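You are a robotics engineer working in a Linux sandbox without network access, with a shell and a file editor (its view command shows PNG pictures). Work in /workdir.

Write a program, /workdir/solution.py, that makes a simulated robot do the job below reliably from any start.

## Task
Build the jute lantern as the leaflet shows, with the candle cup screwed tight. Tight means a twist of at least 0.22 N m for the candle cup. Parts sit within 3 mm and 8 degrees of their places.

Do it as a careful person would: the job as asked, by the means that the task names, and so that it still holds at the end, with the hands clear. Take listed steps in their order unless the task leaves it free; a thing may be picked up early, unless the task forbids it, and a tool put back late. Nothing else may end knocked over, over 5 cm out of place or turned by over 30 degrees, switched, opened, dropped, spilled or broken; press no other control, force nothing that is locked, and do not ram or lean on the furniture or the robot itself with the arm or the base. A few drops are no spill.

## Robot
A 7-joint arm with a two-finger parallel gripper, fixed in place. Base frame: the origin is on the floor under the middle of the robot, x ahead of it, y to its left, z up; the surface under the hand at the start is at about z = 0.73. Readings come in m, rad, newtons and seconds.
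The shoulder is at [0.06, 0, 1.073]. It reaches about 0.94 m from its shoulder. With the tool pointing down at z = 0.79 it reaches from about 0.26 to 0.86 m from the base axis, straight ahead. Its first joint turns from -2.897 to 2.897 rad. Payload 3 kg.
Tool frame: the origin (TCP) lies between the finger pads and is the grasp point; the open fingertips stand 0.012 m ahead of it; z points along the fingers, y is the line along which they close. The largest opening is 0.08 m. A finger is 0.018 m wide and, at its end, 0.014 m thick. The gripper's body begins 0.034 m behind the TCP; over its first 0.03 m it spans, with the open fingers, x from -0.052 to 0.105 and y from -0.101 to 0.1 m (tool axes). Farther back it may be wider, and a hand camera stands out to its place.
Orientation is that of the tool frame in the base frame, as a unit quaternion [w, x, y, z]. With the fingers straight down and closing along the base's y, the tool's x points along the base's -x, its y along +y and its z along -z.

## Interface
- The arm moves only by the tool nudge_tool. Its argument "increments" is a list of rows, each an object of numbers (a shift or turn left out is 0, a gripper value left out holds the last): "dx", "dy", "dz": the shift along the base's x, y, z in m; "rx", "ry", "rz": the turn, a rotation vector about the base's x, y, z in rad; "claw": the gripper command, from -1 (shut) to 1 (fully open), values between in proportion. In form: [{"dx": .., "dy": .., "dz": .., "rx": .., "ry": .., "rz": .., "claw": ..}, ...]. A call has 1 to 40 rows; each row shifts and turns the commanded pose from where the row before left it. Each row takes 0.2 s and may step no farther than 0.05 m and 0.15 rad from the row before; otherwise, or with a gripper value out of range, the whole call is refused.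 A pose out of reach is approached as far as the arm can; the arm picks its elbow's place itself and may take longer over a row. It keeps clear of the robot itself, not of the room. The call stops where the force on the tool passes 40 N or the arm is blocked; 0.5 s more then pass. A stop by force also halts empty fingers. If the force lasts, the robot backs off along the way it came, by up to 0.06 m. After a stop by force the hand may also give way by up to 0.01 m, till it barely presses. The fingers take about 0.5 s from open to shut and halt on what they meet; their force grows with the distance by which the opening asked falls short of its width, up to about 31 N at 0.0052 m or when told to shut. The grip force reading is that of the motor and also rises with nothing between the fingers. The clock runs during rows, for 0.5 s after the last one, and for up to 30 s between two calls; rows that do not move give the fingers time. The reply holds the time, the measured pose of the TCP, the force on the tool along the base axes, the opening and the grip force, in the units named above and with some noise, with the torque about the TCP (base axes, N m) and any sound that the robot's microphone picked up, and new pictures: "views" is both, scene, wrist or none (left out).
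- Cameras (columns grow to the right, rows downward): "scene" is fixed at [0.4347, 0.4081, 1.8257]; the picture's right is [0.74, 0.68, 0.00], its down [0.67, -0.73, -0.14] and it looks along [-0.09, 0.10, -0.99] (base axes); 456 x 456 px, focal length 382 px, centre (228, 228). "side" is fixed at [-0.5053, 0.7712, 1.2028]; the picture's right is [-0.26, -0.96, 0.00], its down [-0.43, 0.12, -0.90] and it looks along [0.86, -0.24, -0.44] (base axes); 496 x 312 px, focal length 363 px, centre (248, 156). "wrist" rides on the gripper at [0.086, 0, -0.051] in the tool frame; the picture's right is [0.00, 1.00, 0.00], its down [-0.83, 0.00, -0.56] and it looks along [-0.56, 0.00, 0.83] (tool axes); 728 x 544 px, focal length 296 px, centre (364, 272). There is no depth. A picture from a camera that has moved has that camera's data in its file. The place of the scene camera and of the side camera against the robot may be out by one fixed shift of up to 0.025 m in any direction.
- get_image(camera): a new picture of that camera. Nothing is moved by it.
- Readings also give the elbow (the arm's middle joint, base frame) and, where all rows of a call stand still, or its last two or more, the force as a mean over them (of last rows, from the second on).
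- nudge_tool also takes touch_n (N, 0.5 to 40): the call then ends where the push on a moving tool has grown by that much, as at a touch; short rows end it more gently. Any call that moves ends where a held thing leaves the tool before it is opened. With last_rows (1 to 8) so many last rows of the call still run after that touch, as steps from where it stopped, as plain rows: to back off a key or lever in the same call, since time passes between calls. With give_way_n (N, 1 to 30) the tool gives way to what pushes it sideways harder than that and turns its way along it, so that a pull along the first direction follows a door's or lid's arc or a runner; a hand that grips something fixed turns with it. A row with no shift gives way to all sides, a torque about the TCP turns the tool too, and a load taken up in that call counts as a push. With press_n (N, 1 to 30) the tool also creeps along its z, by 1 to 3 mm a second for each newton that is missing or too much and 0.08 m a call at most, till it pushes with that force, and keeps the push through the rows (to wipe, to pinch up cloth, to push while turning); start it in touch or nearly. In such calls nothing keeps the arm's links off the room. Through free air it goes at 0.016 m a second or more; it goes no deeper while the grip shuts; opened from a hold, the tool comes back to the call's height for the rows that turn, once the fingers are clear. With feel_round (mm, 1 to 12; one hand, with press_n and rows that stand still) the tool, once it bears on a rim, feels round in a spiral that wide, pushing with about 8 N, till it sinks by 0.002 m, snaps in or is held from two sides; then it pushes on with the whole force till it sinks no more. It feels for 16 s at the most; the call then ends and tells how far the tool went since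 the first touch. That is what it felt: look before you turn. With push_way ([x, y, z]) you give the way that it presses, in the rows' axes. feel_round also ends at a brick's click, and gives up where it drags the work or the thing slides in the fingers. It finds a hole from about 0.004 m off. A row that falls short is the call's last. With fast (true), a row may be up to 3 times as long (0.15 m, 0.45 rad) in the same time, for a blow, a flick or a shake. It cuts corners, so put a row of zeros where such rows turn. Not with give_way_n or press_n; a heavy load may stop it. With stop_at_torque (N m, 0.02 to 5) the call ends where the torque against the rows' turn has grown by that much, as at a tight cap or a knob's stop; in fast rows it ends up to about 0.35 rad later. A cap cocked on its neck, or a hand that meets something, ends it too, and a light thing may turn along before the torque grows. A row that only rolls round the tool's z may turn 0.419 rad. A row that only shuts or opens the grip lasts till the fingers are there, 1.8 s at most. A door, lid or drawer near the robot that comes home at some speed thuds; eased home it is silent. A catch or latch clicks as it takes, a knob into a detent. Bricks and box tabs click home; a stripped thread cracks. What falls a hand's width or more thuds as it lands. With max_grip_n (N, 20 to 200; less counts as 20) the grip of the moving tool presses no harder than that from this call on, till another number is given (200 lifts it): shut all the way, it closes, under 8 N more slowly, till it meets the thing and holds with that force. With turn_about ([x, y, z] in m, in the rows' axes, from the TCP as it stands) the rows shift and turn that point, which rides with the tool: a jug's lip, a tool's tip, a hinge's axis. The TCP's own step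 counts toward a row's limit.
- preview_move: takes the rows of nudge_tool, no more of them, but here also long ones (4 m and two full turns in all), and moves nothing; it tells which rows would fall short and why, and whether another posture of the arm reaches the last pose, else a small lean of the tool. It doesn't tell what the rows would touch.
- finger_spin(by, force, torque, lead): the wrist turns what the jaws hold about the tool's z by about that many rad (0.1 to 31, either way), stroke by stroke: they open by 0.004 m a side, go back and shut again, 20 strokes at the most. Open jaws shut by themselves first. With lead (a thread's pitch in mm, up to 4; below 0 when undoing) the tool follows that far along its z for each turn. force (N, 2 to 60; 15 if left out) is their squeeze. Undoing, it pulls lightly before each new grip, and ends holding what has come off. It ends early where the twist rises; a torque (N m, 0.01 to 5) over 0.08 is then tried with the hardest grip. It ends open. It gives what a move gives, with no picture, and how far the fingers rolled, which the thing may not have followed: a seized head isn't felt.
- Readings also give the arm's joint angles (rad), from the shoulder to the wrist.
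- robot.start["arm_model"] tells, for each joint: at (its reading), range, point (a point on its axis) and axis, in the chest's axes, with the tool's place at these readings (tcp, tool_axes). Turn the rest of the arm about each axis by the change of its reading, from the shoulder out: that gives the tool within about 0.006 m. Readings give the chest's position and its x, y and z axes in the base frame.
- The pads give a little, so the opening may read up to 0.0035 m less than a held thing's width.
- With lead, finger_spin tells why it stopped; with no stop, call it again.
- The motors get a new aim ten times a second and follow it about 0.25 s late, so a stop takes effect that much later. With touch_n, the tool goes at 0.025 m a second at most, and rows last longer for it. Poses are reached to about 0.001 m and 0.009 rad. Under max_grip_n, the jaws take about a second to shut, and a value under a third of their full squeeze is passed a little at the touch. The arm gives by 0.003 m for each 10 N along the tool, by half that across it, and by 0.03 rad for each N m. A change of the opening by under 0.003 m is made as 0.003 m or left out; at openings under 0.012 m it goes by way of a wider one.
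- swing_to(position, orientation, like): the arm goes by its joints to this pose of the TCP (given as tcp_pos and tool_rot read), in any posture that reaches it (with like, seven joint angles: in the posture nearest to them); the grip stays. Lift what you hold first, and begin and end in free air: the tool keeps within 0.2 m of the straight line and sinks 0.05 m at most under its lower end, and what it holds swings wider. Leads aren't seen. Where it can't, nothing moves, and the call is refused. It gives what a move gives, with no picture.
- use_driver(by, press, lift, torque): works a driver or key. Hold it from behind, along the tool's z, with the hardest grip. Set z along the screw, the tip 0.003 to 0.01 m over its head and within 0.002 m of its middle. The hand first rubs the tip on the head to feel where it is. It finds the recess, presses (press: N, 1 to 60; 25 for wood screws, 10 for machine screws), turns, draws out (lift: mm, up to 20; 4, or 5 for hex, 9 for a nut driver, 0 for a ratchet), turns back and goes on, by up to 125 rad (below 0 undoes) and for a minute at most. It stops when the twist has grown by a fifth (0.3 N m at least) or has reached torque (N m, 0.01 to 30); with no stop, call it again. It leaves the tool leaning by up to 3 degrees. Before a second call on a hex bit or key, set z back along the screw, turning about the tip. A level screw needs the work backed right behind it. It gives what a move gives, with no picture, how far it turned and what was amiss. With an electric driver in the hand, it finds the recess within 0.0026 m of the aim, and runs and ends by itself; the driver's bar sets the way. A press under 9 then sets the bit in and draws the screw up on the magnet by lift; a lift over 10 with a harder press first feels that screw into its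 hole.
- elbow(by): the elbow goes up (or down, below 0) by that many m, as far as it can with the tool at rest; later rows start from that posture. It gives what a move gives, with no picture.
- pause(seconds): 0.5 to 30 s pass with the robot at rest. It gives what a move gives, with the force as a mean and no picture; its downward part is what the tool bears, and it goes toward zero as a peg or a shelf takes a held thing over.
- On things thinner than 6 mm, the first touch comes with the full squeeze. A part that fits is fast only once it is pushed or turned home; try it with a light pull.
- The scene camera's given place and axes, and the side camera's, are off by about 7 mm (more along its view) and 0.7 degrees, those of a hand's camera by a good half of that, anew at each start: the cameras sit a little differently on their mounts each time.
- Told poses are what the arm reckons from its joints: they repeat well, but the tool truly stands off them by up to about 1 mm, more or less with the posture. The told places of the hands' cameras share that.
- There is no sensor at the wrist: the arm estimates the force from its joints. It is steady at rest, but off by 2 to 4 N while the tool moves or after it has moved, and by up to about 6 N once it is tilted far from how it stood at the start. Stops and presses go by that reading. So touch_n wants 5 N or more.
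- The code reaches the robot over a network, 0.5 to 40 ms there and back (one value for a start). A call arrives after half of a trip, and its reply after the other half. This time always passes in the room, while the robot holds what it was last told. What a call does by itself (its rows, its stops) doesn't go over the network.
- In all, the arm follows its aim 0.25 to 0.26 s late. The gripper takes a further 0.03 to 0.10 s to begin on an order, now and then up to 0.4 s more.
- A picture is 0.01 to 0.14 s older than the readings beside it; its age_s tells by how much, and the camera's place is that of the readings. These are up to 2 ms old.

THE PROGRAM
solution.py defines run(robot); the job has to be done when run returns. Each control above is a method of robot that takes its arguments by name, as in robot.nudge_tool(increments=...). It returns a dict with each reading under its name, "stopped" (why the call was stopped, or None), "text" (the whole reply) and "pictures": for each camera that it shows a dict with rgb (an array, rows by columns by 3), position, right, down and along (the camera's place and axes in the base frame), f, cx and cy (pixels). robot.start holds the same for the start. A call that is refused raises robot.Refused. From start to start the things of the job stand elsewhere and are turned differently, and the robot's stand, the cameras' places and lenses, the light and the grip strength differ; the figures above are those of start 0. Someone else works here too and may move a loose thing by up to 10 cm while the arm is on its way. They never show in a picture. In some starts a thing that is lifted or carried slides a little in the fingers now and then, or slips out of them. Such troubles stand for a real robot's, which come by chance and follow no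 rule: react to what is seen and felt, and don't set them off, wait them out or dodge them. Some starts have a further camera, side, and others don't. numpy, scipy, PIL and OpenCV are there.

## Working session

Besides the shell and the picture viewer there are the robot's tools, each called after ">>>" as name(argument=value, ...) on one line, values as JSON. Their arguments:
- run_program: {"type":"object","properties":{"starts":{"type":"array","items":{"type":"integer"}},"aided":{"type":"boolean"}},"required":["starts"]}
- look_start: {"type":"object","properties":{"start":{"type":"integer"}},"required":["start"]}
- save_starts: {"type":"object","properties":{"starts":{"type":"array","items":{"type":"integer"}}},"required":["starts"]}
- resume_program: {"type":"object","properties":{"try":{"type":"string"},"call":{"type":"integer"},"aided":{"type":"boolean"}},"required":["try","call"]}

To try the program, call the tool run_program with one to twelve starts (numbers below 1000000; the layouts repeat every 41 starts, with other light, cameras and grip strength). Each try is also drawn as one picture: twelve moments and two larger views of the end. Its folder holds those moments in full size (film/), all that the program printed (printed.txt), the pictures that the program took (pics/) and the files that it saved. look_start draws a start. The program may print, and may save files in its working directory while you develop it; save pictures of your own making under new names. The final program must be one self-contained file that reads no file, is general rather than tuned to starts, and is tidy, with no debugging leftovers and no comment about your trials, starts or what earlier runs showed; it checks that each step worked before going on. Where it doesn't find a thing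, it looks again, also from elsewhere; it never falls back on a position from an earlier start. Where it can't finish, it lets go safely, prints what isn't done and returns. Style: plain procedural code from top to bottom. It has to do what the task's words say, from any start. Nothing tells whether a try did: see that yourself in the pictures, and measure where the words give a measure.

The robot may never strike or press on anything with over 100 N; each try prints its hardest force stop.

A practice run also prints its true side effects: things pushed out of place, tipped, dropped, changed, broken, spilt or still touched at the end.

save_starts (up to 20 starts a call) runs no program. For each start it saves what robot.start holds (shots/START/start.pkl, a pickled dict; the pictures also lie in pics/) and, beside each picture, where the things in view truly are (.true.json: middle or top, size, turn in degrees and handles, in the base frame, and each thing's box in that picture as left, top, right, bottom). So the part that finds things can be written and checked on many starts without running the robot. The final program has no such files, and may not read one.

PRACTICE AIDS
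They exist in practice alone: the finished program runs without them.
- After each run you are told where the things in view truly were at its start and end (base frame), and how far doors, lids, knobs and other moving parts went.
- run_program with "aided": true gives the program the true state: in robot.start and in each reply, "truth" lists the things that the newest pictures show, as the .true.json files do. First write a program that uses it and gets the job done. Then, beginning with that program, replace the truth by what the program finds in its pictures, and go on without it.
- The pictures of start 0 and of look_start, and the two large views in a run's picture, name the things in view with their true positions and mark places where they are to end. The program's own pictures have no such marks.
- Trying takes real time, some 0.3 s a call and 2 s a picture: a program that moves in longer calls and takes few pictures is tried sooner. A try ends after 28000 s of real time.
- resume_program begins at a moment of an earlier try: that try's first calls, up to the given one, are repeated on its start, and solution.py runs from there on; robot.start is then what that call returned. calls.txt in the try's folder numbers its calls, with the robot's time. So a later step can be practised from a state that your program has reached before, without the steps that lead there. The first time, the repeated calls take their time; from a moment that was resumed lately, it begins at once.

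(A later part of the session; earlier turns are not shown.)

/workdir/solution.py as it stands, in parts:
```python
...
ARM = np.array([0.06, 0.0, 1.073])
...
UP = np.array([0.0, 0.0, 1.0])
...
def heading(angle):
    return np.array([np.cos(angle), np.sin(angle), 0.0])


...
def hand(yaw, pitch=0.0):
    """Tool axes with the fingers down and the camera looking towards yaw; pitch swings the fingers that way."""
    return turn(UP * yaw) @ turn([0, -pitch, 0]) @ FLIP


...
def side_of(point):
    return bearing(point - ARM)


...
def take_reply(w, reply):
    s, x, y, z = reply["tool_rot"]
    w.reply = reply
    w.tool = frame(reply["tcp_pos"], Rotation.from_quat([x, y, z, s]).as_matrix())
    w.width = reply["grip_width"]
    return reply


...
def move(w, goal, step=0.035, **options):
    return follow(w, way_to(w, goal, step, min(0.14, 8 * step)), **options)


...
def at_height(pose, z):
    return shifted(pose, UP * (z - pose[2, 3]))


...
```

>>> run_program(starts=[28,29,30,31,32,33])

```text
start 28: the program ran to its end; ended at 1102 s after 574 calls; force stops 0; side effects: none; picture: runs/076_start28/film.png
truly, at the start (base frame, m): wound drum middle [0.515, 0.3, 0.749], turned -101.0 degrees; walnut disc middle [0.335, 0.478, 0.743], turned -91.0 degrees; wound drum middle [0.402, 0.469, 0.749], turned -109.0 degrees; walnut disc middle [0.333, 0.389, 0.743], turned -91.0 degrees; wound drum middle [0.272, 0.46, 0.746], turned 65.0 degrees; walnut disc middle [0.357, 0.263, 0.743], turned 17.0 degrees; wound drum middle [0.418, 0.344, 0.747], turned 147.0 degrees; slotted lantern floor middle [0.317, -0.13, 0.748], turned 39.0 degrees; battery candle middle [0.471, -0.333, 0.764], turned 19.0 degrees; wound shade panel middle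 [0.502, -0.145, 0.783], turned -83.0 degrees; wound shade panel middle [0.552, -0.138, 0.783], turned -83.0 degrees; wound shade panel middle [0.52, -0.283, 0.783], turned -83.0 degrees; wound shade panel middle [0.57, -0.277, 0.783], turned -83.0 degrees; lantern roof middle [0.372, -0.309, 0.756], turned -180.0 degrees; candle cup middle [0.562, -0.357, 0.75], turned 8.0 degrees; lantern foot middle [0.465, 0.07, 0.813], turned -90.0 degrees
truly, at the end (base frame, m): wound drum middle [0.465, 0.07, 0.765], turned -115.0 degrees; walnut disc middle [0.465, 0.07, 0.813], turned 164.0 degrees; wound drum middle [0.465, 0.07, 0.797], turned 147.0 degrees; walnut disc middle [0.465, 0.07, 0.781], turned -151.0 degrees; wound drum middle [0.464, 0.069, 0.828], turned 4.0 degrees; walnut disc middle [0.464, 0.069, 0.843], turned -43.0 degrees; wound drum middle [0.464, 0.069, 0.857], turned 89.0 degrees; slotted lantern floor middle [0.465, 0.069, 0.876], turned 75.0 degrees; battery candle middle [0.465, 0.071, 0.924], turned 49.0 degrees; wound shade panel middle [0.477, 0.111, 0.917], turned 165.0 degrees; wound shade panel middle [0.506, 0.058, 0.917], turned -106.0 degrees; wound shade panel middle [0.423, 0.081, 0.917], turned -105.0 degrees; wound shade panel middle [0.453, 0.028, 0.917], turned 165.0 degrees; lantern roof middle [0.464, 0.069, 0.97], turned -105.0 degrees; candle cup middle [0.465, 0.07, 0.898], turned -99.0 degrees; lantern foot middle [0.465, 0.07, 0.813], turned -104.0 degrees
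The lantern is built.

start 29: the program ran to its end; ended at 2056 s after 976 calls; force stops 4, the hardest at 76 N; side effects: none; picture: runs/076_start29/film.png
truly, at the start (base frame, m): wound drum middle [0.486, 0.643, 0.749], turned -102.0 degrees; walnut disc middle [0.339, 0.581, 0.743], turned -155.0 degrees; wound drum middle [0.386, 0.653, 0.749], turned 74.0 degrees; walnut disc middle [0.388, 0.45, 0.743], turned -8.0 degrees; wound drum middle [0.58, 0.651, 0.748], turned 31.0 degrees; walnut disc middle [0.452, 0.445, 0.743], turned 46.0 degrees; wound drum middle [0.401, 0.543, 0.747], turned -151.0 degrees; slotted lantern floor middle [0.33, 0.042, 0.748], turned -88.0 degrees; battery candle middle [0.577, -0.03, 0.764], turned 5.0 degrees; wound shade panel middle [0.515, 0.039, 0.783], turned -88.0 degrees; wound shade panel middle [0.565, 0.041, 0.783], turned -88.0 degrees; wound shade panel middle [0.52, -0.101, 0.783], turned -88.0 degrees; wound shade panel middle [0.57, -0.099, 0.783], turned -88.0 degrees; lantern roof middle [0.323, -0.136, 0.756], turned -117.0 degrees; candle cup middle [0.446, -0.054, 0.75], turned 44.0 degrees; drum board middle [0.425, 0.534, 0.737], turned -90.0 degrees
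truly, at the end (base frame, m): wound drum middle [0.465, 0.22, 0.765], turned -119.0 degrees; walnut disc middle [0.465, 0.219, 0.843], turned 155.0 degrees; wound drum middle [0.465, 0.219, 0.797], turned 36.0 degrees; walnut disc middle [0.465, 0.22, 0.813], turned -26.0 degrees; wound drum middle [0.465, 0.22, 0.828], turned -122.0 degrees; walnut disc middle [0.465, 0.219, 0.781], turned -16.0 degrees; wound drum middle [0.466, 0.22, 0.857], turned 169.0 degrees; slotted lantern floor middle [0.465, 0.22, 0.876], turned -107.0 degrees; wound shade panel middle [0.478, 0.261, 0.917], turned -17.0 degrees; wound shade panel middle [0.453, 0.179, 0.917], turned 163.0 degrees; wound shade panel middle [0.424, 0.233, 0.917], turned -107.0 degrees; wound shade panel middle [0.507, 0.208, 0.917], turned -107.0 degrees; lantern roof middle [0.466, 0.219, 0.97], turned -17.0 degrees; candle cup middle [0.465, 0.22, 0.898], turned -118.0 degrees; lantern foot middle [0.465, 0.22, 0.813], turned -107.0 degrees; leaflet middle [0.718, 0.235, 0.863], turned -90.0 degrees
Setback: the walnut disc slipped out of the fingers.
Setback: the floor slipped out of the fingers.
Setback: the floor does not go in.
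Setback: the arm did not get where it was sent.
Setback: the arm did not get where it was sent.
Setback: the fingers touched something beside the candle.
Setback: the fingers touched something beside the candle.
Setback: the panel does not look right from close by.
The lantern is built.

start 30: the program ran to its end; ended at 862 s after 441 calls; force stops 0; side effects: jl candle is still touched; picture: runs/076_start30/film.png
truly, at the start (base frame, m): wound drum middle [0.03, 0.531, 0.749], turned 143.0 degrees; walnut disc middle [-0.115, 0.754, 0.743], turned -51.0 degrees; wound drum middle [0.027, 0.734, 0.749], turned 136.0 degrees; walnut disc middle [0.013, 0.65, 0.743], turned 81.0 degrees; wound drum middle [-0.165, 0.69, 0.746], turned 71.0 degrees; walnut disc middle [0.054, 0.61, 0.743], turned -171.0 degrees; wound drum middle [0.103, 0.649, 0.747], turned -85.0 degrees; slotted lantern floor middle [0.325, 0.265, 0.748], turned 61.0 degrees; battery candle middle [0.524, 0.3, 0.764], turned -152.0 degrees; wound shade panel middle [0.455, 0.427, 0.783], turned -46.0 degrees; wound shade panel middle [0.491, 0.462, 0.783], turned -46.0 degrees; wound shade panel middle [0.553, 0.327, 0.783], turned -46.0 degrees; wound shade panel middle [0.589, 0.362, 0.783], turned -46.0 degrees; lantern roof middle [0.459, 0.165, 0.756], turned 178.0 degrees; candle cup middle [0.424, 0.339, 0.75], turned -134.0 degrees; lantern foot middle [0.279, 0.52, 0.813], turned -45.0 degrees
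truly, at the end (base frame, m): wound drum middle [0.28, 0.518, 0.765], turned 106.0 degrees; walnut disc middle [0.281, 0.518, 0.781], turned -110.0 degrees; wound drum middle [0.281, 0.518, 0.797], turned 99.0 degrees; walnut disc middle [0.28, 0.518, 0.813], turned 16.0 degrees; wound drum middle [0.28, 0.517, 0.828], turned 8.0 degrees; walnut disc middle [0.28, 0.518, 0.843], turned -162.0 degrees; wound drum middle [0.28, 0.517, 0.857], turned -125.0 degrees; slotted lantern floor middle [0.281, 0.518, 0.876], turned 30.0 degrees; battery candle middle [0.507, 0.289, 0.961], turned -159.0 degrees; wound shade panel middle [0.455, 0.427, 0.783], turned -46.0 degrees; wound shade panel middle [0.491, 0.462, 0.783], turned -46.0 degrees; wound shade panel middle [0.553, 0.327, 0.783], turned -46.0 degrees; wound shade panel middle [0.589, 0.362, 0.783], turned -46.0 degrees; lantern roof middle [0.459, 0.165, 0.756], turned 178.0 degrees; candle cup middle [0.281, 0.518, 0.898], turned 66.0 degrees; shade board middle [0.443, 0.317, 0.739], turned -46.0 degrees
Setback: the arm did not get where it was sent.
Setback: the arm did not get where it was sent.
Setback: the arm did not get where it was sent.
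Setback: the arm did not get where it was sent.
Setback: the arm did not get where it was sent.
Setback: the arm did not get where it was sent.
Setback: the arm did not get where it was sent.
Setback: the arm did not get where it was sent.
The hand is not clear, because the arm did not get where it was sent.
Not done: put in the candle, slot in the panel, slot in the panel, slot in the panel, slot in the panel, put on the roof.

start 31: the program ran to its end; ended at 969 s after 544 calls; force stops 0; side effects: none; picture: runs/076_start31/film.png
truly, at the start (base frame, m): wound drum middle [0.503, -0.275, 0.749], turned -179.0 degrees; walnut disc middle [0.619, -0.017, 0.743], turned 165.0 degrees; wound drum middle [0.515, -0.104, 0.749], turned -109.0 degrees; walnut disc middle [0.571, 0.088, 0.743], turned 0.0 degrees; wound drum middle [0.708, -0.091, 0.748], turned -157.0 degrees; walnut disc middle [0.554, -0.028, 0.743], turned -143.0 degrees; wound drum middle [0.436, -0.142, 0.747], turned 112.0 degrees; slotted lantern floor middle [0.108, -0.333, 0.748], turned -56.0 degrees; battery candle middle [0.051, -0.522, 0.764], turned -78.0 degrees; wound shade panel middle [0.222, -0.497, 0.783], turned -139.0 degrees; wound shade panel middle [0.255, -0.534, 0.783], turned -139.0 degrees; wound shade panel middle [0.117, -0.589, 0.783], turned -139.0 degrees; wound shade panel middle [0.15, -0.627, 0.783], turned -139.0 degrees; lantern roof middle [-0.013, -0.457, 0.756], turned -139.0 degrees; candle cup middle [0.124, -0.454, 0.75], turned -37.0 degrees; drum board middle [0.53, -0.085, 0.737], turned -135.0 degrees
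truly, at the end (base frame, m): wound drum middle [0.343, -0.314, 0.765], turned 144.0 degrees; walnut disc middle [0.343, -0.314, 0.813], turned 128.0 degrees; wound drum middle [0.344, -0.315, 0.797], turned -143.0 degrees; walnut disc middle [0.344, -0.314, 0.843], turned -82.0 degrees; wound drum middle [0.343, -0.314, 0.828], turned 143.0 degrees; walnut disc middle [0.344, -0.315, 0.781], turned 158.0 degrees; wound drum middle [0.344, -0.314, 0.857], turned 75.0 degrees; slotted lantern floor middle [0.344, -0.314, 0.876], turned -58.0 degrees; battery candle middle [0.344, -0.315, 0.924], turned -46.0 degrees; wound shade panel middle [0.321, -0.278, 0.917], turned -148.0 degrees; wound shade panel middle [0.38, -0.292, 0.917], turned 122.0 degrees; wound shade panel middle [0.366, -0.351, 0.917], turned -148.0 degrees; wound shade panel middle [0.307, -0.337, 0.917], turned 122.0 degrees; lantern roof middle [0.344, -0.315, 0.97], turned -58.0 degrees; candle cup middle [0.344, -0.314, 0.898], turned 173.0 degrees; lantern foot middle [0.344, -0.314, 0.813], turned -149.0 degrees
The lantern is built.

start 32: the program ran to its end; ended at 1299 s after 693 calls; force stops 0; side effects: none; picture: runs/076_start32/film.png
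truly, at the start (base frame, m): wound drum middle [0.286, 0.714, 0.749], turned 68.0 degrees; walnut disc middle [0.129, 0.576, 0.743], turned 130.0 degrees; wound drum middle [0.153, 0.665, 0.749], turned 61.0 degrees; walnut disc middle [0.077, 0.6, 0.743], turned -81.0 degrees; wound drum middle [0.186, 0.799, 0.748], turned 65.0 degrees; walnut disc middle [0.007, 0.677, 0.743], turned 168.0 degrees; wound drum middle [0.086, 0.744, 0.747], turned 123.0 degrees; slotted lantern floor middle [0.443, 0.252, 0.748], turned -48.0 degrees; battery candle middle [0.597, 0.254, 0.764], turned 75.0 degrees; wound shade panel middle [0.586, 0.37, 0.783], turned -48.0 degrees; wound shade panel middle [0.623, 0.403, 0.783], turned -48.0 degrees; wound shade panel middle [0.681, 0.266, 0.783], turned -48.0 degrees; wound shade panel middle [0.718, 0.3, 0.783], turned -48.0 degrees; lantern roof middle [0.63, 0.125, 0.756], turned -11.0 degrees; candle cup middle [0.505, 0.328, 0.75], turned 60.0 degrees; drum board middle [0.165, 0.651, 0.737], turned -47.0 degrees
truly, at the end (base frame, m): wound drum middle [0.386, 0.482, 0.765], turned 83.0 degrees; walnut disc middle [0.387, 0.483, 0.843], turned 88.0 degrees; wound drum middle [0.386, 0.482, 0.797], turned 20.0 degrees; walnut disc middle [0.385, 0.482, 0.813], turned -122.0 degrees; wound drum middle [0.386, 0.483, 0.828], turned 69.0 degrees; walnut disc middle [0.386, 0.482, 0.781], turned 128.0 degrees; wound drum middle [0.386, 0.482, 0.857], turned 80.0 degrees; slotted lantern floor middle [0.386, 0.482, 0.876], turned -65.0 degrees; battery candle middle [0.386, 0.481, 0.924], turned 122.0 degrees; wound shade panel middle [0.425, 0.501, 0.917], turned -65.0 degrees; wound shade panel middle [0.404, 0.443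, 0.917], turned -155.0 degrees; wound shade panel middle [0.367, 0.521, 0.917], turned -155.0 degrees; wound shade panel middle [0.347, 0.464, 0.917], turned -65.0 degrees; lantern roof middle [0.385, 0.482, 0.97], turned 25.0 degrees; candle cup middle [0.386, 0.482, 0.898], turned -130.0 degrees; lantern foot middle [0.386, 0.482, 0.813], turned -63.0 degrees
Setback: the fingers did not close on the walnut disc.
Setback: the lantern is not where it was.
Setback: the lantern is not where it was.
The lantern is built.

start 33: the program ran to its end; ended at 1159 s after 628 calls; force stops 0; side effects: none; picture: runs/076_start33/film.png
truly, at the start (base frame, m): wound drum middle [0.201, 0.69, 0.749], turned -150.0 degrees; walnut disc middle [-0.015, 0.593, 0.743], turned -132.0 degrees; wound drum middle [0.027, 0.649, 0.749], turned -43.0 degrees; walnut disc middle [0.06, 0.593, 0.743], turned 6.0 degrees; wound drum middle [0.118, 0.637, 0.748], turned -178.0 degrees; walnut disc middle [0.115, 0.479, 0.743], turned -133.0 degrees; wound drum middle [0.05, 0.505, 0.747], turned 7.0 degrees; slotted lantern floor middle [0.393, 0.161, 0.748], turned 59.0 degrees; battery candle middle [0.587, 0.105, 0.764], turned 159.0 degrees; wound shade panel middle [0.515, 0.3, 0.783], turned -45.0 degrees; wound shade panel middle [0.551, 0.335, 0.783], turned -45.0 degrees; wound shade panel middle [0.613, 0.2, 0.783], turned -45.0 degrees; wound shade panel middle [0.649, 0.235, 0.783], turned -45.0 degrees; lantern roof middle [0.489, 0.063, 0.756], turned -45.0 degrees; candle cup middle [0.488, 0.216, 0.75], turned 51.0 degrees; shade board middle [0.504, 0.19, 0.739], turned -45.0 degrees
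truly, at the end (base frame, m): wound drum middle [0.315, 0.414, 0.765], turned 149.0 degrees; walnut disc middle [0.314, 0.413, 0.843], turned 143.0 degrees; wound drum middle [0.315, 0.414, 0.797], turned -7.0 degrees; walnut disc middle [0.315, 0.413, 0.813], turned -78.0 degrees; wound drum middle [0.315, 0.414, 0.828], turned 152.0 degrees; walnut disc middle [0.315, 0.414, 0.781], turned -149.0 degrees; wound drum middle [0.315, 0.413, 0.857], turned -54.0 degrees; slotted lantern floor middle [0.315, 0.414, 0.876], turned 118.0 degrees; battery candle middle [0.314, 0.414, 0.924], turned -150.0 degrees; wound shade panel middle [0.353, 0.435, 0.917], turned -62.0 degrees; wound shade panel middle [0.335, 0.375, 0.917], turned -152.0 degrees; wound shade panel middle [0.294, 0.452, 0.917], turned -152.0 degrees; wound shade panel middle [0.277, 0.394, 0.917], turned -62.0 degrees; lantern roof middle [0.316, 0.413, 0.97], turned 28.0 degrees; candle cup middle [0.315, 0.414, 0.898], turned -140.0 degrees; lantern foot middle [0.315, 0.414, 0.813], turned -61.0 degrees
Setback: the red drum slipped out of the fingers.
The lantern is built.
```

View /workdir/runs/076_start30/film.png

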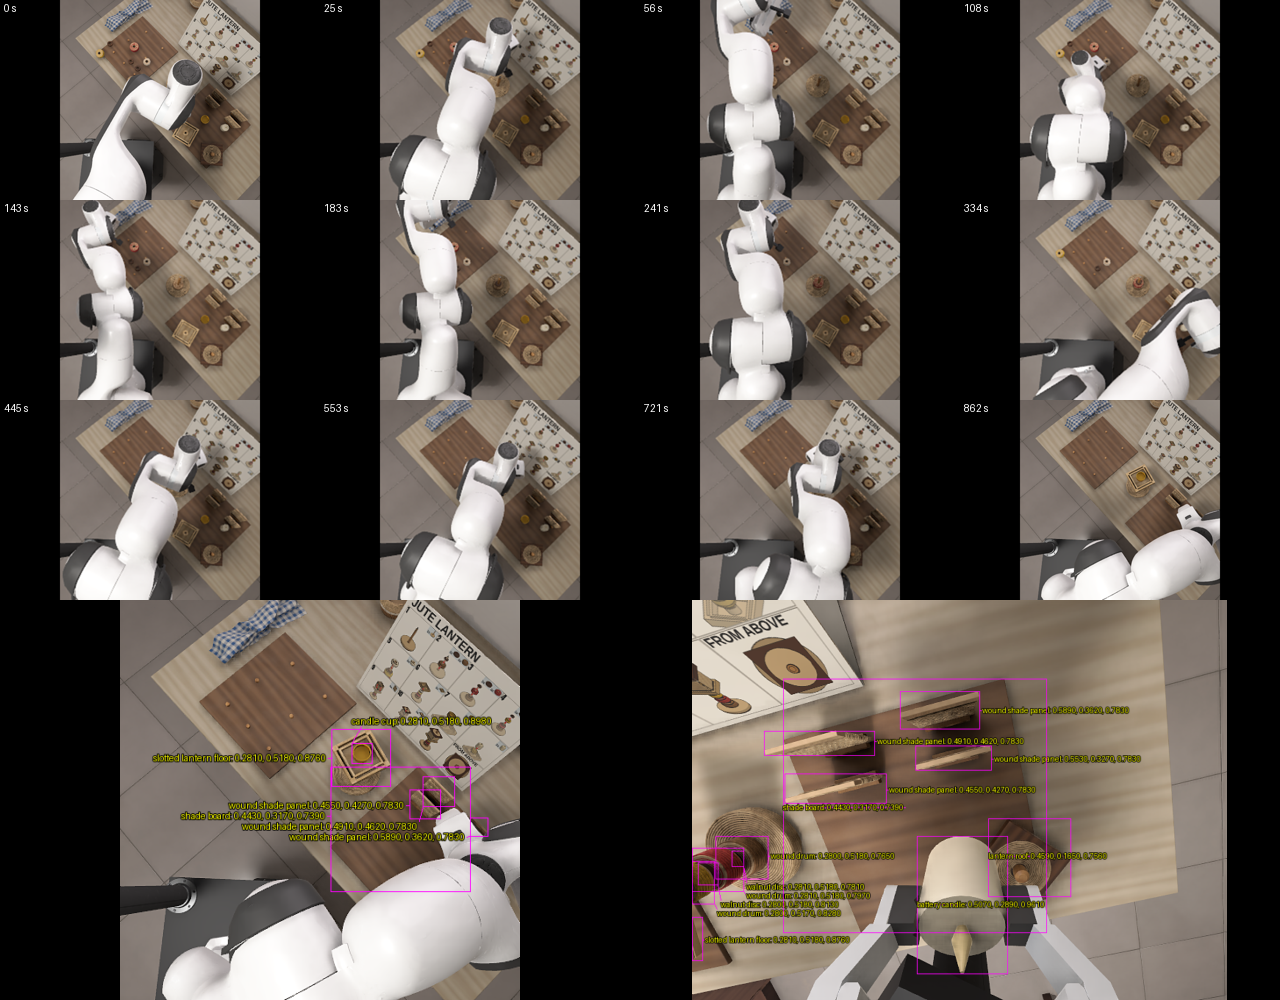

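```bash
cd /workdir; sed -n '385,441p' runs/076_start30/calls.txt | cut -c1-200 | paste - - - ; grep -v nudge_tool$ runs/076_start29/calls.txt | cut -c1-200; cat src/10_base.py src/25_clear.py
```

```text
385 784.1 s nudge_tool	386 784.8 s nudge_tool	387 786.1 s nudge_tool
388 786.9 s nudge_tool	389 788.1 s nudge_tool	390 788.9 s nudge_tool
391 790.2 s nudge_tool	392 790.9 s nudge_tool	393 792.2 s nudge_tool
394 793.0 s nudge_tool	395 794.2 s nudge_tool	396 795.0 s nudge_tool
397 796.3 s nudge_tool	398 797.0 s nudge_tool	399 798.5 s nudge_tool
400 804.1 s nudge_tool	401 805.4 s nudge_tool	402 806.5 s nudge_tool
403 807.2 s nudge_tool	404 808.5 s nudge_tool	405 809.2 s nudge_tool
406 810.5 s nudge_tool	407 811.2 s nudge_tool	408 812.7 s nudge_tool
409 814.1 s nudge_tool	410 815.2 s nudge_tool	411 815.9 s nudge_tool
412 817.6 s nudge_tool	413 820.3 s swing_to	414 824.2 s nudge_tool
415 826.3 s nudge_tool	416 827.0 s nudge_tool	417 829.3 s nudge_tool
418 830.0 s nudge_tool	419 831.4 s nudge_tool	420 834.3 s nudge_tool
421 835.4 s nudge_tool	422 836.7 s nudge_tool	423 837.4 s nudge_tool
424 839.2 s nudge_tool	425 840.1 s nudge_tool	426 842.4 s nudge_tool
427 843.2 s nudge_tool	428 845.5 s nudge_tool	429 846.2 s nudge_tool
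430 848.4 s nudge_tool	431 849.1 s nudge_tool	432 851.2 s nudge_tool
433 851.9 s nudge_tool	434 853.9 s nudge_tool	435 854.6 s nudge_tool
436 856.5 s nudge_tool	437 857.2 s nudge_tool	438 859.2 s nudge_tool
439 859.9 s nudge_tool	440 861.6 s nudge_tool	441 862.4 s nudge_tool
505 1003.2 s swing_to
571 1166.1 s finger_spin
573 1195.2 s finger_spin
575 1224.2 s finger_spin
577 1253.4 s finger_spin
770 1691.7 s swing_to
826 1780.6 s pause
853 1823.7 s pause
881 1867.9 s pause
933 1988.6 s pause
"""Builds the jute lantern: drums and discs, floor, candle cup, candle, four panels, roof."""
import itertools
from types import SimpleNamespace

import cv2
import numpy as np
from scipy.ndimage import gaussian_filter1d
from scipy.optimize import least_squares
from scipy.spatial.transform import Rotation

TABLE, BOARD = 0.730, 0.738
ARM = np.array([0.06, 0.0, 1.073])
REACH, NEAREST = 0.703, 0.305
UP = np.array([0.0, 0.0, 1.0])
FLIP = np.diag([-1.0, 1.0, -1.0])


class Trouble(Exception):
    """A step cannot be done the way it was tried."""


# ---------------------------------------------------------------- poses (4 x 4 matrices)

def turn(vector):
    return Rotation.from_rotvec(vector).as_matrix()


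def turn_of(matrix):
    return Rotation.from_matrix(matrix).as_rotvec()


def frame(position, axes=np.eye(3)):
    pose = np.eye(4)
    pose[:3, :3], pose[:3, 3] = axes, position
    return pose


def upright(position, yaw=0.0):
    return frame(position, turn(UP * yaw))


def turns(position, count):
    return [upright(position, 2 * np.pi * k / count) for k in range(count)]


def shifted(pose, by):
    return frame(pose[:3, 3] + by, pose[:3, :3])


def apply(pose, points):
    return np.asarray(points) @ pose[:3, :3].T + pose[:3, 3]


def unit(vectors):
    return vectors / (np.linalg.norm(vectors, axis=-1, keepdims=True) + 1e-12)


def wrap(angle, period=2 * np.pi):
    return (angle + period / 2) % period - period / 2


def bearing(vector):
    return np.arctan2(vector[1], vector[0])


def heading(angle):
    return np.array([np.cos(angle), np.sin(angle), 0.0])


def lean_of(axis):
    """The shortest turn that takes the vertical to this axis."""
    return unit(np.cross(UP, axis)) * np.arccos(np.clip(axis[2], -1, 1))


def yaw_of(axes):
    return bearing((turn(-lean_of(axes[:, 2])) @ axes)[:, 0])


def hand(yaw, pitch=0.0):
    """Tool axes with the fingers down and the camera looking towards yaw; pitch swings the fingers that way."""
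    return turn(UP * yaw) @ turn([0, -pitch, 0]) @ FLIP


# ---------------------------------------------------------------- the arm

def side_of(point):
    return bearing(point - ARM)


def wrist_angle(pose):
    """The hand's yaw against the arm's own direction, counted from the middle of the last joint's range."""
    return wrap(yaw_of(pose[:3, :3] @ FLIP) - side_of(pose[:3, 3]) - 0.8)


def to_wrist(pose):
    """The way from the shoulder to the wrist when the tool has this pose."""
    arm = pose[:3, 3] - 0.207 * pose[:3, 2] - ARM
    return arm - 0.088 * unit(arm - (arm @ pose[:3, 2]) * pose[:3, 2])


def stretch(pose):
    return np.linalg.norm(to_wrist(pose))


def wrist_bend(pose):
    """The angle of the last joint but one when the tool has this pose and the elbow is up."""
    arm, far = to_wrist(pose), stretch(pose)
    at_wrist = np.arccos(min(1, (far ** 2 + 0.393 ** 2 - 0.327 ** 2) / (2 * far * 0.393)))
    forearm = np.arccos(arm[2] / far) + at_wrist + 0.21
    return np.pi - forearm - np.arctan2(pose[:3, 2] @ heading(bearing(arm)), -pose[2, 2])


def cramped(pose):
    """Whether the wrist comes too near the robot's body when the tool has this pose."""
    return np.hypot(*(pose[:3, 3] - 0.207 * pose[:3, 2] - ARM)[:2]) < NEAREST


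def strain(pose):
    """How awkward a pose is for the arm; above 1 it is out of the question."""
    far, twist = stretch(pose), abs(wrist_angle(pose))
    barred = (far > REACH, twist > 2.5, cramped(pose), wrist_bend(pose) < -0.45)
    return 0.1 * max(0, far - 0.66) / 0.04 + 0.02 * twist ** 2 + np.dot(barred, [1, 1, 2, 2])


def within_reach(pose):
    """The pose, moved towards the arm or away from it as far as that takes."""
    outwards = 0.003 * heading(side_of(pose[:3, 3]))
    while stretch(pose) > REACH:
        pose = shifted(pose, -outwards)
    while cramped(pose):
        pose = shifted(pose, outwards)
    return pose


def take_reply(w, reply):
    s, x, y, z = reply["tool_rot"]
    w.reply = reply
    w.tool = frame(reply["tcp_pos"], Rotation.from_quat([x, y, z, s]).as_matrix())
    w.width = reply["grip_width"]
    return reply


def way_to(w, goal, step, turn_step):
    """Poses up to the goal that curve round the arm's base and turn the wrist the way its range allows."""
    ends = [np.r_[side_of(pose[:3, 3]), np.hypot(*(pose[:2, 3] - ARM[:2])), pose[2, 3], wrist_angle(pose),
                  lean_of(-pose[:3, 2])] for pose in (w.tool, goal)]
    wound = -0.8 - w.reply["joint angles"][4] - w.reply["joint angles"][6]
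    ends[0][3] = wound + wrap(ends[0][3] - wound)
    if abs(wrap(ends[1][3] - ends[0][3])) < 0.3:
        ends[1][3] = ends[0][3] + wrap(ends[1][3] - ends[0][3])
    change = ends[1] - ends[0]
    length = np.linalg.norm(change[:3] * [max(ends[0][1], ends[1][1]), 1, 1])
    swing = abs(change[0] + change[3]) + np.linalg.norm(change[4:])
    count = int(max(1, np.ceil(length / step), np.ceil(swing / turn_step)))
    return [frame(ARM * [1, 1, 0] + heading(side) * radius + UP * height, turn(lean) @ hand(side + wrist + 0.8))
            for side, radius, height, wrist, *lean in np.linspace(*ends, count + 1)[1:]]


def claw(opening):
    return float(np.clip(opening / 0.04 - 1, -1, 1))


def follow(w, poses, opening=None, **options):
    """Goes through the poses, one a row; tells whether the arm was stopped or fell short."""
    rows = [dict(zip(("dx", "dy", "dz", "rx", "ry", "rz"),
                     np.r_[pose[:3, 3] - last[:3, 3], turn_of(pose[:3, :3] @ last[:3, :3].T)].tolist()))
            for last, pose in zip([w.tool] + poses, poses)]
    if opening is not None:
        rows[0]["claw"] = claw(opening)
    for first in range(0, len(rows), 40):
        if take_reply(w, w.robot.nudge_tool(increments=rows[first:first + 40], **options))["stopped"]:
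            break
    if w.held and (w.width < 0.6 * w.held.width or w.reply["finger_force"] < 1.5):
        name, w.held = w.held.kind.name, None
        raise Trouble(f"the {name} slipped out of the fingers")
    miss = np.linalg.inv(w.tool) @ poses[-1]
    short = np.linalg.norm(miss[:3, 3]) > 0.007 or np.linalg.norm(turn_of(miss[:3, :3])) > 0.07
    return bool(w.reply["stopped"]) or short


def move(w, goal, step=0.035, **options):
    return follow(w, way_to(w, goal, step, min(0.14, 8 * step)), **options)


def feel(w, goal, step=0.002):
    """Goes slowly to the goal; tells whether it got there without a touch."""
    return not move(w, goal, step, touch_n=7)


def grip(w, opening):
    """Sets the opening; gives the width at which the fingers come to rest."""
    if take_reply(w, w.robot.nudge_tool(increments=[{"claw": claw(opening)}, {}, {}]))["stopped"]:
        take_reply(w, w.robot.nudge_tool(increments=[{}, {}, {}]))
    return w.width


def at_height(pose, z):
    return shifted(pose, UP * (z - pose[2, 3]))


# ---------------------------------------------------------------- keeping the hand clear

BODY = np.array([[[-0.022, -0.103, -0.11], [0.022, 0.103, -0.034]], [[-0.033, -0.103, -0.11], [0.033, 0.103, -0.053]],
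                 [[-0.055, -0.03, -0.11], [0.0, 0.03, -0.046]], [[0.072, -0.018, -0.11], [0.109, 0.018, -0.04]],
                 [[0.03, -0.018, -0.11], [0.072, 0.018, -0.063]], [[-0.062, -0.062, -0.3], [0.062, 0.062, -0.1]]])


def finger_boxes(opening):
    """The fingers as boxes (low corner, high corner) in the tool's frame."""
    boxes = []
    for half, outer, low, high in ((0.009, 0.014, -0.008, 0.012), (0.0105, 0.021, -0.02, -0.008),
                                   (0.0105, 0.028, -0.036, -0.02)):
        boxes.append([[-half, opening / 2, low], [half, opening / 2 + outer, high]])
        boxes.append([[-half, -opening / 2 - outer, low], [half, -opening / 2, high]])
    return np.array(boxes)


def corners(low, high):
    return np.array(np.meshgrid(*zip(low, high))).reshape(3, -1).T


def thing(kind, pose, score=1.0):
    return SimpleNamespace(kind=kind, pose=pose, score=score, on_its_side=False)


def bulk(item):
    """Points all over a thing, down to the table."""
    points = apply(item.pose, np.r_[item.kind.form.edges[::2, 0], item.kind.paint[::3], [UP * item.kind.height]])
    if item.kind is FOOT:
        points = np.r_[points, apply(item.pose, ring(0.007, STUD)[::4, 0])]
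    points = np.concatenate([points - UP * drop for drop in np.arange(0, points[:, 2].max() - TABLE, 0.012)])
    points = points[points[:, 2] > TABLE]
    return points[np.unique((points / 0.004).round(), axis=0, return_index=True)[1]]


def obstacles(w, near, but=None):
    """Points on everything known that stands near this place."""
    items = [thing(FOOT, w.foot)] + built(w) + w.loose + w.fixed
    points = np.concatenate([w.leaflet] + [bulk(item) for item in items if item is not but
                                           and np.hypot(*(item.pose[:2, 3] - near[:2])) < 0.3])
    return points[np.hypot(*(points[:, :2] - near[:2]).T) < 0.22]


def built(w):
    """The parts that are on the lantern, with their poses in the room."""
    return [thing(item.kind, w.foot @ item.pose) for item in w.built]


def clearance(tool, opening, points):
    """The smallest gap between the hand and the points; below 0 they are inside it."""
    local = apply(np.linalg.inv(tool), points).astype(np.float32)
    boxes = np.r_[BODY, finger_boxes(opening)].astype(np.float32)
    local = local[(np.abs(local - [0.025, 0, -0.14]) < [0.11, 0.125, 0.175]).all(1)]
    return np.maximum(boxes[:, :1] - local, local - boxes[:, 1:]).max(2).min(initial=0.02)


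def lifted_clear(w, pose, opening, also=()):
    """The pose, within reach and raised until the hand is clear of everything."""
    points = np.concatenate([obstacles(w, pose[:3, 3])] + [bulk(item) for item in also])
    while clearance(within_reach(pose), opening, points) < 0.012:
        pose = shifted(pose, UP * 0.005)
    return within_reach(pose)


def go(w, goal, **options):
    if move(w, goal, **options):
        raise Trouble("the arm did not get where it was sent")


def travel(w, goal, opening=None):
    """Goes to the goal: straight if that is near and free, else up, over everything and down."""
    way = way_to(w, goal, 0.01, 0.1)
    points = obstacles(w, goal[:3, 3]) if len(way) < 12 and not w.held else None
    if points is None or min(clearance(pose, max(opening or 0, w.width), points) for pose in way) < 0.008:
        top = max([TABLE + STUD] + [item.pose[2, 3] + item.kind.height for item in built(w)])
        load = apply(w.held.pose, np.r_[w.held.kind.form.edges[:, 0], [[0, 0, 0]]]) if w.held else np.zeros((1, 3))
        hang = max(0.02, -(load @ w.tool[2, :3]).min(), -(load @ goal[2, :3]).min())
        height = max(top + hang + 0.025, min(w.tool[2, 3], goal[2, 3]))
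        if w.tool[2, 3] < height - 0.002:
            go(w, within_reach(at_height(w.tool, height)), step=0.025)
        mend_posture(w)
        go(w, within_reach(at_height(goal, max(height, goal[2, 3]))), opening=opening)
    go(w, goal, step=0.025, opening=opening)


def mend_posture(w):
    """Takes the empty hand high up and brings elbow and wrist back to their usual posture, if they have left it."""
    joints = w.reply["joint angles"]
    if (abs(joints[2]) > 0.8 or abs(joints[4]) > 1.5) and not w.held:
        move(w, within_reach(at_height(w.tool, max(w.tool[2, 3], 1.1))))
        side = side_of(w.tool[:3, 3])
        x, y, z, s = Rotation.from_matrix(hand(side + 0.8)).as_quat().tolist()
        place = ARM * [1, 1, 0] + 0.5 * heading(side) + UP * 1.12
        try:
            take_reply(w, w.robot.swing_to(position=place.tolist(), orientation=[s, x, y, z],
                                           like=[float(side), 0.0, 0.0, 1.9, 0.0, 1.2, -0.8]))
        except w.robot.Refused:
            take_reply(w, w.robot.elbow(by=0.2))
```

```bash
cd /workdir && cat src/*.py > solution.py && cat >> solution.py <<'P'

def run(robot):
    np.set_printoptions(suppress=True, precision=3)
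    w = SimpleNamespace(robot=robot, held=None)
    take_reply(w, robot.start)
    print(robot.start['text'])
    side = side_of(w.tool[:3, 3])
    x, y, z, s = Rotation.from_matrix(hand(side + 0.8)).as_quat().tolist()
    place = ARM * [1, 1, 0] + 0.5 * heading(side) + UP * 1.12
    print(take_reply(w, w.robot.swing_to(position=place.tolist(), orientation=[s, x, y, z], like=[float(side), 0.0, 0.0, 1.9, 0.0, 1.2, -0.8]))['text'])
    for z in (1.05, 0.98, 0.9):
        move(w, at_height(w.tool, z)); print(w.reply['joint angles'], w.reply['stopped'])
P
```

```text
(no output)
```

>>> resume_program(try="076_start30", call=412)

```text
start 30: the program ran to its end; ended at 824 s after 4 calls; force stops 0; side effects: none; picture: runs/077_start30/film.png
truly, at the start (base frame, m): wound drum middle [0.03, 0.531, 0.749], turned 143.0 degrees; walnut disc middle [-0.115, 0.754, 0.743], turned -51.0 degrees; wound drum middle [0.027, 0.734, 0.749], turned 136.0 degrees; walnut disc middle [0.013, 0.65, 0.743], turned 81.0 degrees; wound drum middle [-0.165, 0.69, 0.746], turned 71.0 degrees; walnut disc middle [0.054, 0.61, 0.743], turned -171.0 degrees; wound drum middle [0.103, 0.649, 0.747], turned -85.0 degrees; slotted lantern floor middle [0.325, 0.265, 0.748], turned 61.0 degrees; battery candle middle [0.524, 0.3, 0.764], turned -152.0 degrees; wound shade panel middle [0.455, 0.427, 0.783], turned -46.0 degrees; wound shade panel middle [0.491, 0.462, 0.783], turned -46.0 degrees; wound shade panel middle [0.553, 0.327, 0.783], turned -46.0 degrees; wound shade panel middle [0.589, 0.362, 0.783], turned -46.0 degrees; lantern roof middle [0.459, 0.165, 0.756], turned 178.0 degrees; candle cup middle [0.424, 0.339, 0.75], turned -134.0 degrees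; lantern foot middle [0.279, 0.52, 0.813], turned -45.0 degrees
truly, at the end (base frame, m): wound drum middle [0.28, 0.518, 0.765], turned 106.0 degrees; walnut disc middle [0.281, 0.518, 0.781], turned -110.0 degrees; wound drum middle [0.281, 0.518, 0.797], turned 99.0 degrees; walnut disc middle [0.28, 0.518, 0.813], turned 16.0 degrees; wound drum middle [0.28, 0.517, 0.828], turned 8.0 degrees; walnut disc middle [0.28, 0.518, 0.843], turned -162.0 degrees; wound drum middle [0.28, 0.517, 0.857], turned -125.0 degrees; slotted lantern floor middle [0.281, 0.518, 0.876], turned 30.0 degrees; battery candle middle [0.524, 0.3, 0.764], turned -152.0 degrees; wound shade panel middle [0.455, 0.427, 0.783], turned -46.0 degrees; wound shade panel middle [0.491, 0.462, 0.783], turned -46.0 degrees; wound shade panel middle [0.553, 0.327, 0.783], turned -46.0 degrees; wound shade panel middle [0.589, 0.362, 0.783], turned -46.0 degrees; lantern roof middle [0.459, 0.165, 0.756], turned 178.0 degrees; candle cup middle [0.281, 0.518, 0.898], turned 66.0 degrees; lantern foot middle [0.281, 0.518, 0.813], turned -59.0 degrees
t: 817.6
tcp_pos: [0.288, 0.5195, 1.1003]
tool_rot: [-0.001, 0.986, 0.167, 0.001]
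force: [0.8, -0.2, -0.4]
ft_torque: [-0.01, -0.1, 0.1]
grip_width: 0.0796
finger_force: 0.1
joint angles: [0.14, 0.072, 1.042, 1.946, -0.068, 1.157, -2.269]
elbow: [0.1141, 0.0789, 1.3849]
joints allow a turn about the tool's z of: [4.363, -1.92]
chest position: [0.0001, 0.0, 1.073]
chest axes: [[1.0, 0.0, -0.0001], [0.0, 1.0, 0.0], [0.0001, 0.0, 1.0]]
t: 820.3
tcp_pos: [0.2611, 0.4582, 1.1202]
tool_rot: [0.0, 0.829, -0.559, 0.001]
force: [1.5, -0.5, -0.1]
ft_torque: [0.02, 0.2, 0.01]
grip_width: 0.0796
finger_force: 0.1
joint angles: [1.143, -0.175, 0.014, 2.14, 0.002, 1.178, -0.798]
elbow: [0.0701, 0.0251, 1.3989]
chest position: [0.0, 0.0, 1.073]
chest axes: [[1.0, 0.0, 0.0], [0.0, 1.0, 0.0], [0.0, 0.0, 1.0]]
[1.131, -0.117, 0.026, 2.26, 0.002, 0.998, -0.799] None
[1.121, -0.017, 0.037, 2.346, -0.002, 0.815, -0.799] None
[1.108, 0.138, 0.049, 2.395, -0.014, 0.613, -0.789] None
```

```bash
cd /workdir; ls runs/076_start30/pics | tail -12; cat src/60_pick.py
```

```text
448_wrist.json
448_wrist.png
450_wrist.json
450_wrist.png
454_wrist.json
454_wrist.png
459_wrist.json
459_wrist.png
461_wrist.json
461_wrist.png
466_wrist.json
466_wrist.png


# ---------------------------------------------------------------- taking a part

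ASLANT = (0.0, -0.7, 0.025)


def grasp(kind, yaw, pitch, along):
    """The tool's pose in a part's frame when it holds the part, this far along x from its middle."""
    axes = hand(yaw, pitch)
    return frame([along, 0, kind.grip - 0.008 + 0.009 * abs(np.sin(pitch))] - 0.008 * axes[:, 2], axes)


def grasps(kind):
    """The ways to hold a part, as yaw, pitch and place along it."""
    if kind is LAID:
        return [ASLANT]
    flat = kind is PANEL or kind is FALLEN
    yaws = np.arange(0, 6.28, np.pi if flat else np.pi / 4 if kind is FLOOR else np.pi / 12)
    return [(yaw, pitch, along) for along in ((0, 0.025, -0.025) if flat else (0,))
            for pitch in (0, -0.2, 0.2, -0.35, 0.35, -0.5, 0.5, -0.65) for yaw in yaws]


def crowding(tool, opening, points):
    """How badly the hand lacks room; above 1 it is out of the question."""
    lowest = min(apply(tool, corners(*box))[:, 2].min() for box in BODY)
    room = min(clearance(tool, opening, points), lowest - BOARD)
    return 30 * max(0, 0.01 - room) + 130 * max(0, 0.003 - room)


def plan_grip(w, item):
    """The best grip on a part, upright if there is room and reach: the tool's pose in its frame, and the opening."""
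    kind, best = item.kind, (9, None, None)
    points = obstacles(w, item.pose[:3, 3], but=item)
    for yaw, pitch, along in grasps(kind):
        hold = grasp(kind, yaw, pitch, along)
        for spare in (0.008,) if kind is FLOOR else (0.016, 0.008):
            opening = min(0.08, kind.width + spare)
            cost = strain(item.pose @ hold) + 0.6 * abs(pitch) + 0.5 * max(pitch, 0) - 5 * spare
            cost += 0.15 * bool(pitch) + 0.4 * (kind is PANEL and along != 0)
            if cost < best[0]:
                cost += crowding(item.pose @ hold, opening, points)
                best = min(best, (cost, hold, opening), key=lambda entry: entry[0])
    if best[0] > 1.9:
        raise Trouble(f"the hand has no room to take the {kind.name}")
    return best[1:]


def facing(w, axes, point, distance, slant):
    """The tool's pose from which the camera sees the point at this distance, slant off the fingers' direction."""
    return frame(point - axes @ (w.mount[:3, 3] + distance * np.array([-np.sin(slant), 0, np.cos(slant)])), axes)


def shows_winding(view, pose):
    """Whether a standing panel has its winding uppermost instead of its smooth rail."""
    strip = np.array([np.linspace([-0.022, y, PANEL.face], [0.022, y, PANEL.face], 110) for y in (-0.001, 0, 0.001)])
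    light = np.log(sample(view.rgb, project(view, apply(pose, strip))).mean((0, 2)) + 8)
    return np.std(gaussian_filter1d(light, 1) - gaussian_filter1d(light, 6)) > 0.04


def levelled(kind, pose):
    return upright(apply(pose, UP * kind.face) - UP * kind.face, yaw_of(pose[:3, :3]))


def fit_lean(views, kind, pose, lean):
    """Fits a part as standing level, or, if that is clearly better, as leaning about this much more or less."""
    slack = [0.003, 0.003, 0.003, 0.05, 0.05, 0.05 * bool(kind.period)]
    guesses = [levelled(kind, pose)] + ([pose] if kind is PANEL else askew(views[0], kind, pose, [0], lean))
    fits = [fit(views, kind.form, guess, slack, (6, 4, 3, 2, 1.5, 1, 1)) for guess in guesses]
    return max(fits, key=lambda entry: entry[1] + 0.1 * (entry is fits[0]))


def examine(w, item):
    """Measures a part from close by, again if it leans, and the pegs round it.

    Ends just over the part; gives the grip and its opening.
    """
    kind, item.score = item.kind, 0.0
    hold, opening = plan_grip(w, item)
    pose = facing(w, (item.pose @ hold)[:3, :3], apply(item.pose, UP * kind.face), 0.09 + 1.3 * kind.radius, 0.25)
    travel(w, lifted_clear(w, pose, 0.08), 0.08)
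    first = snap(w)
    found = spot(w, first, kind, item.pose[:3, 3], 0.02, 3) + [rate(w, [first], kind, item.pose, (6, 4, 2, 1.5, 1))]
    score, pose = max(found, key=lambda entry: entry[0])
    if score < 0.12:
        raise Trouble(f"the {kind.name} is not where it was seen")
    item.pose = max((pose @ way for way in turns([0, 0, 0], 2)), key=lambda pose: pose[:3, 0] @ item.pose[:3, 0])
    bare = without(first, w.loose)
    pegs = spot(w, bare, PEG, at_height(item.pose, BOARD)[:3, 3], kind.radius + 0.04, 8)
    w.fixed += [thing(PEG, pose) for score, pose in pegs if score > 0.3]
    views = [first]
    for lean in 0.2, 0.1, 0.1:
        hold, opening = plan_grip(w, item)
        over = shifted(item.pose @ hold, UP * (kind.height - kind.grip + 0.035))
        travel(w, lifted_clear(w, over, opening), opening)
        views.append(snap(w))
        item.pose, item.score = fit_lean(views, kind, item.pose, lean)
        if item.score < (0.45 if kind is FALLEN else 0.3) or is_built(w, kind, item.pose):
            raise Trouble(f"the {kind.name} does not look right from close by")
        if fit(views[-1:], kind.form, item.pose, [0.001] * 3 + [0.01] * 3, (1.5, 1))[1] < 0.5 * item.score:
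            raise Trouble(f"the {kind.name} has been moved")
        if np.linalg.norm(lean_of(item.pose[:3, 2])) < 0.04:
            item.pose = levelled(kind, item.pose)
            break
        if len(views) > 2 and strain(item.pose @ hold) < 1:
            break
    item.on_its_side = kind is PANEL and all(shows_winding(view, item.pose) for view in views)
    return shifted(hold, -UP * 0.012 * item.on_its_side), opening


def close_on(w, kind, opening):
    for squeeze in kind.squeezes:
        if -0.0015 < kind.width - grip(w, kind.width - squeeze) < kind.give and w.reply["finger_force"] > 3:
            return
        grip(w, opening)
    raise Trouble(f"the fingers did not close on the {kind.name}")


def straddle(w, item, hold, opening):
    """Lowers the open fingers round the part; if they touch something, again a little to either side."""
    kind, up = item.kind, item.pose[:3, 2]
    for aside in 0, 0.0015, -0.0015:
        goal = item.pose @ hold @ frame([0, aside, 0])
        go(w, shifted(goal, up * (kind.height - kind.grip + 0.02)), step=0.01)
        if feel(w, shifted(goal, up * 0.005), 0.003) and feel(w, goal) or w.tool[2, 3] < goal[2, 3] + 0.0025:
            return
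    w.fixed += [thing(PEG, frame(apply(w.tool, [0, side * (opening / 2 + 0.007), 0.012]) - UP * PEG.height))
                for side in (-1, 1)]
    raise Trouble(f"the fingers touched something beside the {kind.name}")


def take(w, item):
    """Grips a loose part and lifts it off its place."""
    kind = item.kind
    try:
        hold, opening = examine(w, item)
        straddle(w, item, hold, opening)
        before = np.linalg.inv(w.tool) @ item.pose
        close_on(w, kind, opening)
    except Trouble:
        if item.score < 0.5:
            w.mistaken.append(item)
        raise
    w.loose = [other for other in w.loose if other is not item]
    w.taken.append(item)
    before[1, 3] -= apply(before, UP * (kind.grip - 0.005))[1]
    home = item.pose if item.pose[2, 3] < BOARD + 0.02 else (homes(w, kind) or [item.pose])[-1]
    w.held = SimpleNamespace(kind=kind, pose=before, width=w.width, home=home)
    seen, w.held.edges = in_fingers(snap(w), kind, before)
    w.held.pose = sideways_from(seen, kind, before)
    w.held.bias = np.linalg.inv(seen) @ w.held.pose
    go(w, shifted(w.tool, UP * 0.025), step=0.005)


def in_fingers(view, kind, guess):
    """Fits the held part from this guess: its pose in the tool's frame, and the share of its edges found."""
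    if kind is PANEL:  # seen edge on, and standing out in front of the fingers
        view = SimpleNamespace(**{**vars(view), "free": np.ones_like(view.free)})
    slack = [0.001, 0.001, 0.001, 0.02, 0.02, 0.03 * bool(kind.period)]
    pose, edges = fit([view], kind.in_hand, view.tool @ guess, slack, (5, 3, 2, 1.5, 1, 1))
    return np.linalg.inv(view.tool) @ pose, edges


def sideways_from(seen, kind, known):
    """The known pose, with what one picture tells well taken from the seen one: the shift and turns sideways."""
    axes = turn(turn_of(seen[:3, :3] @ known[:3, :3].T) * [kind is PANEL, 0, 1]) @ known[:3, :3]
    top = apply(known, UP * kind.face) * [1, 0, 1] + apply(seen, UP * kind.face) * [0, 1, 0]
    return frame(top - axes[:, 2] * kind.face, axes)


def check_grip(w, view):
    """Measures how the part sits in the fingers, and searches for it there if it has slid."""
    held, kind = w.held, w.held.kind
    last = held.pose @ np.linalg.inv(held.bias)
    seen, edges = in_fingers(view, kind, last)
    if edges < 0.85 * held.edges:
        slides = np.concatenate([np.linspace(0, 0.0125 * way, 6) for way in (UP, -view.tool[2, :3])])
        for ahead, tilt in ((0, 0), (0.003, 0), (-0.003, 0), (0, 0.1), (0, -0.1)):
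            other, more = max((in_fingers(view, kind, frame(slide + [ahead, 0, 0], turn([0, tilt, 0])) @ last)
                               for slide in slides), key=lambda entry: entry[1])
            if more > edges + 0.08:
                seen, edges = other, more
    if edges < 0.5 * held.edges:
        raise Trouble(f"the {kind.name} sits badly in the fingers")
    seen = seen @ held.bias
    top = apply(held.pose, UP * kind.face)
    slide = np.cross(apply(seen, UP * kind.face) - top, unit(top - w.mount[:3, 3]))[1]
    tilt = turn_of(seen[:3, :3] @ held.pose[:3, :3].T)[1]
    held.pose = seen if abs(slide) > 0.0008 or abs(tilt) > 0.03 else sideways_from(seen, kind, held.pose)


def let_go(w):
    """Opens the fingers and draws the hand off upwards."""
    kind, w.held = w.held.kind, None
    grip(w, kind.width + 0.007)
    go(w, shifted(w.tool, UP * (kind.height - kind.grip + 0.03)), step=0.01)


def spiral(count, spacing):
    """Level shifts that cover a spot evenly, from its middle outwards."""
    return [heading(2.4 * k) * spacing * 0.56 * np.sqrt(k + 1) * (k > 0) for k in range(count)]


def insert(w, goal, mouth, depth, tries, at_least=None):
    """Lowers the tool to the goal; where the part catches, it rises a little and tries the next of these changes.

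    The narrow way begins mouth over the goal; the part is in when it is less than depth over the goal.
    If no try gets it that far, at_least is the depth that will do in a second round.
    """
    for depth, change in itertools.product([depth] + [at_least] * bool(at_least), tries):
        aim = frame(goal[:3, 3] + change[:3, 3], change[:3, :3] @ goal[:3, :3])
        move(w, at_height(aim, max(w.tool[2, 3], goal[2, 3] + mouth + 0.002)), 0.002)
        if feel(w, aim, 0.0012) or w.tool[2, 3] < goal[2, 3] + depth:
            return
        move(w, shifted(w.tool, UP * 0.002))
    raise Trouble(f"the {w.held.kind.name} does not go in")


def set_down(w, poses, *next_holds):
    """Leaves the held part at the pose that best suits the hand, now and for the next holds; gives that pose."""
    def cost(pose):
        points = obstacles(w, pose[:3, 3])
        return sum(strain(pose @ hold) + abs(stretch(pose @ hold) - 0.5) + crowding(pose @ hold, 0.08, points)
                   for hold in holds)

    holds = [np.linalg.inv(w.held.pose), *next_holds]
    pose = min(poses, key=cost)
    travel(w, shifted(pose @ holds[0], UP * 0.03))
    feel(w, shifted(pose @ holds[0], -UP * 0.003))
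    let_go(w)
    return pose


def homes(w, kind):
    """The places on the boards from which parts of this kind have been taken."""
    return [upright(item.pose[:3, 3] * [1, 1, 0] + UP * BOARD, yaw_of(item.pose[:3, :3]))
            for item in w.taken if item.kind is kind and item.pose[2, 3] < BOARD + 0.004]


def pick(w, kind):
    """Takes a part of this kind. A fallen panel is first laid where the floor stood, and gripped there at a slant."""
    item = survey(w, kind)
    take(w, item)
    if item.on_its_side or item.kind is FALLEN:
        spots = turns((homes(w, FLOOR) or [w.held.home])[0][:3, 3], 24)
        if item.on_its_side:
            set_down(w, [pose @ frame([0, -0.038, 0], turn([-0.45, 0, 0])) for pose in spots])
            raise Trouble("a panel stood on its side and had to be laid flat")
        take(w, thing(LAID, set_down(w, spots, grasp(LAID, *ASLANT))))
```

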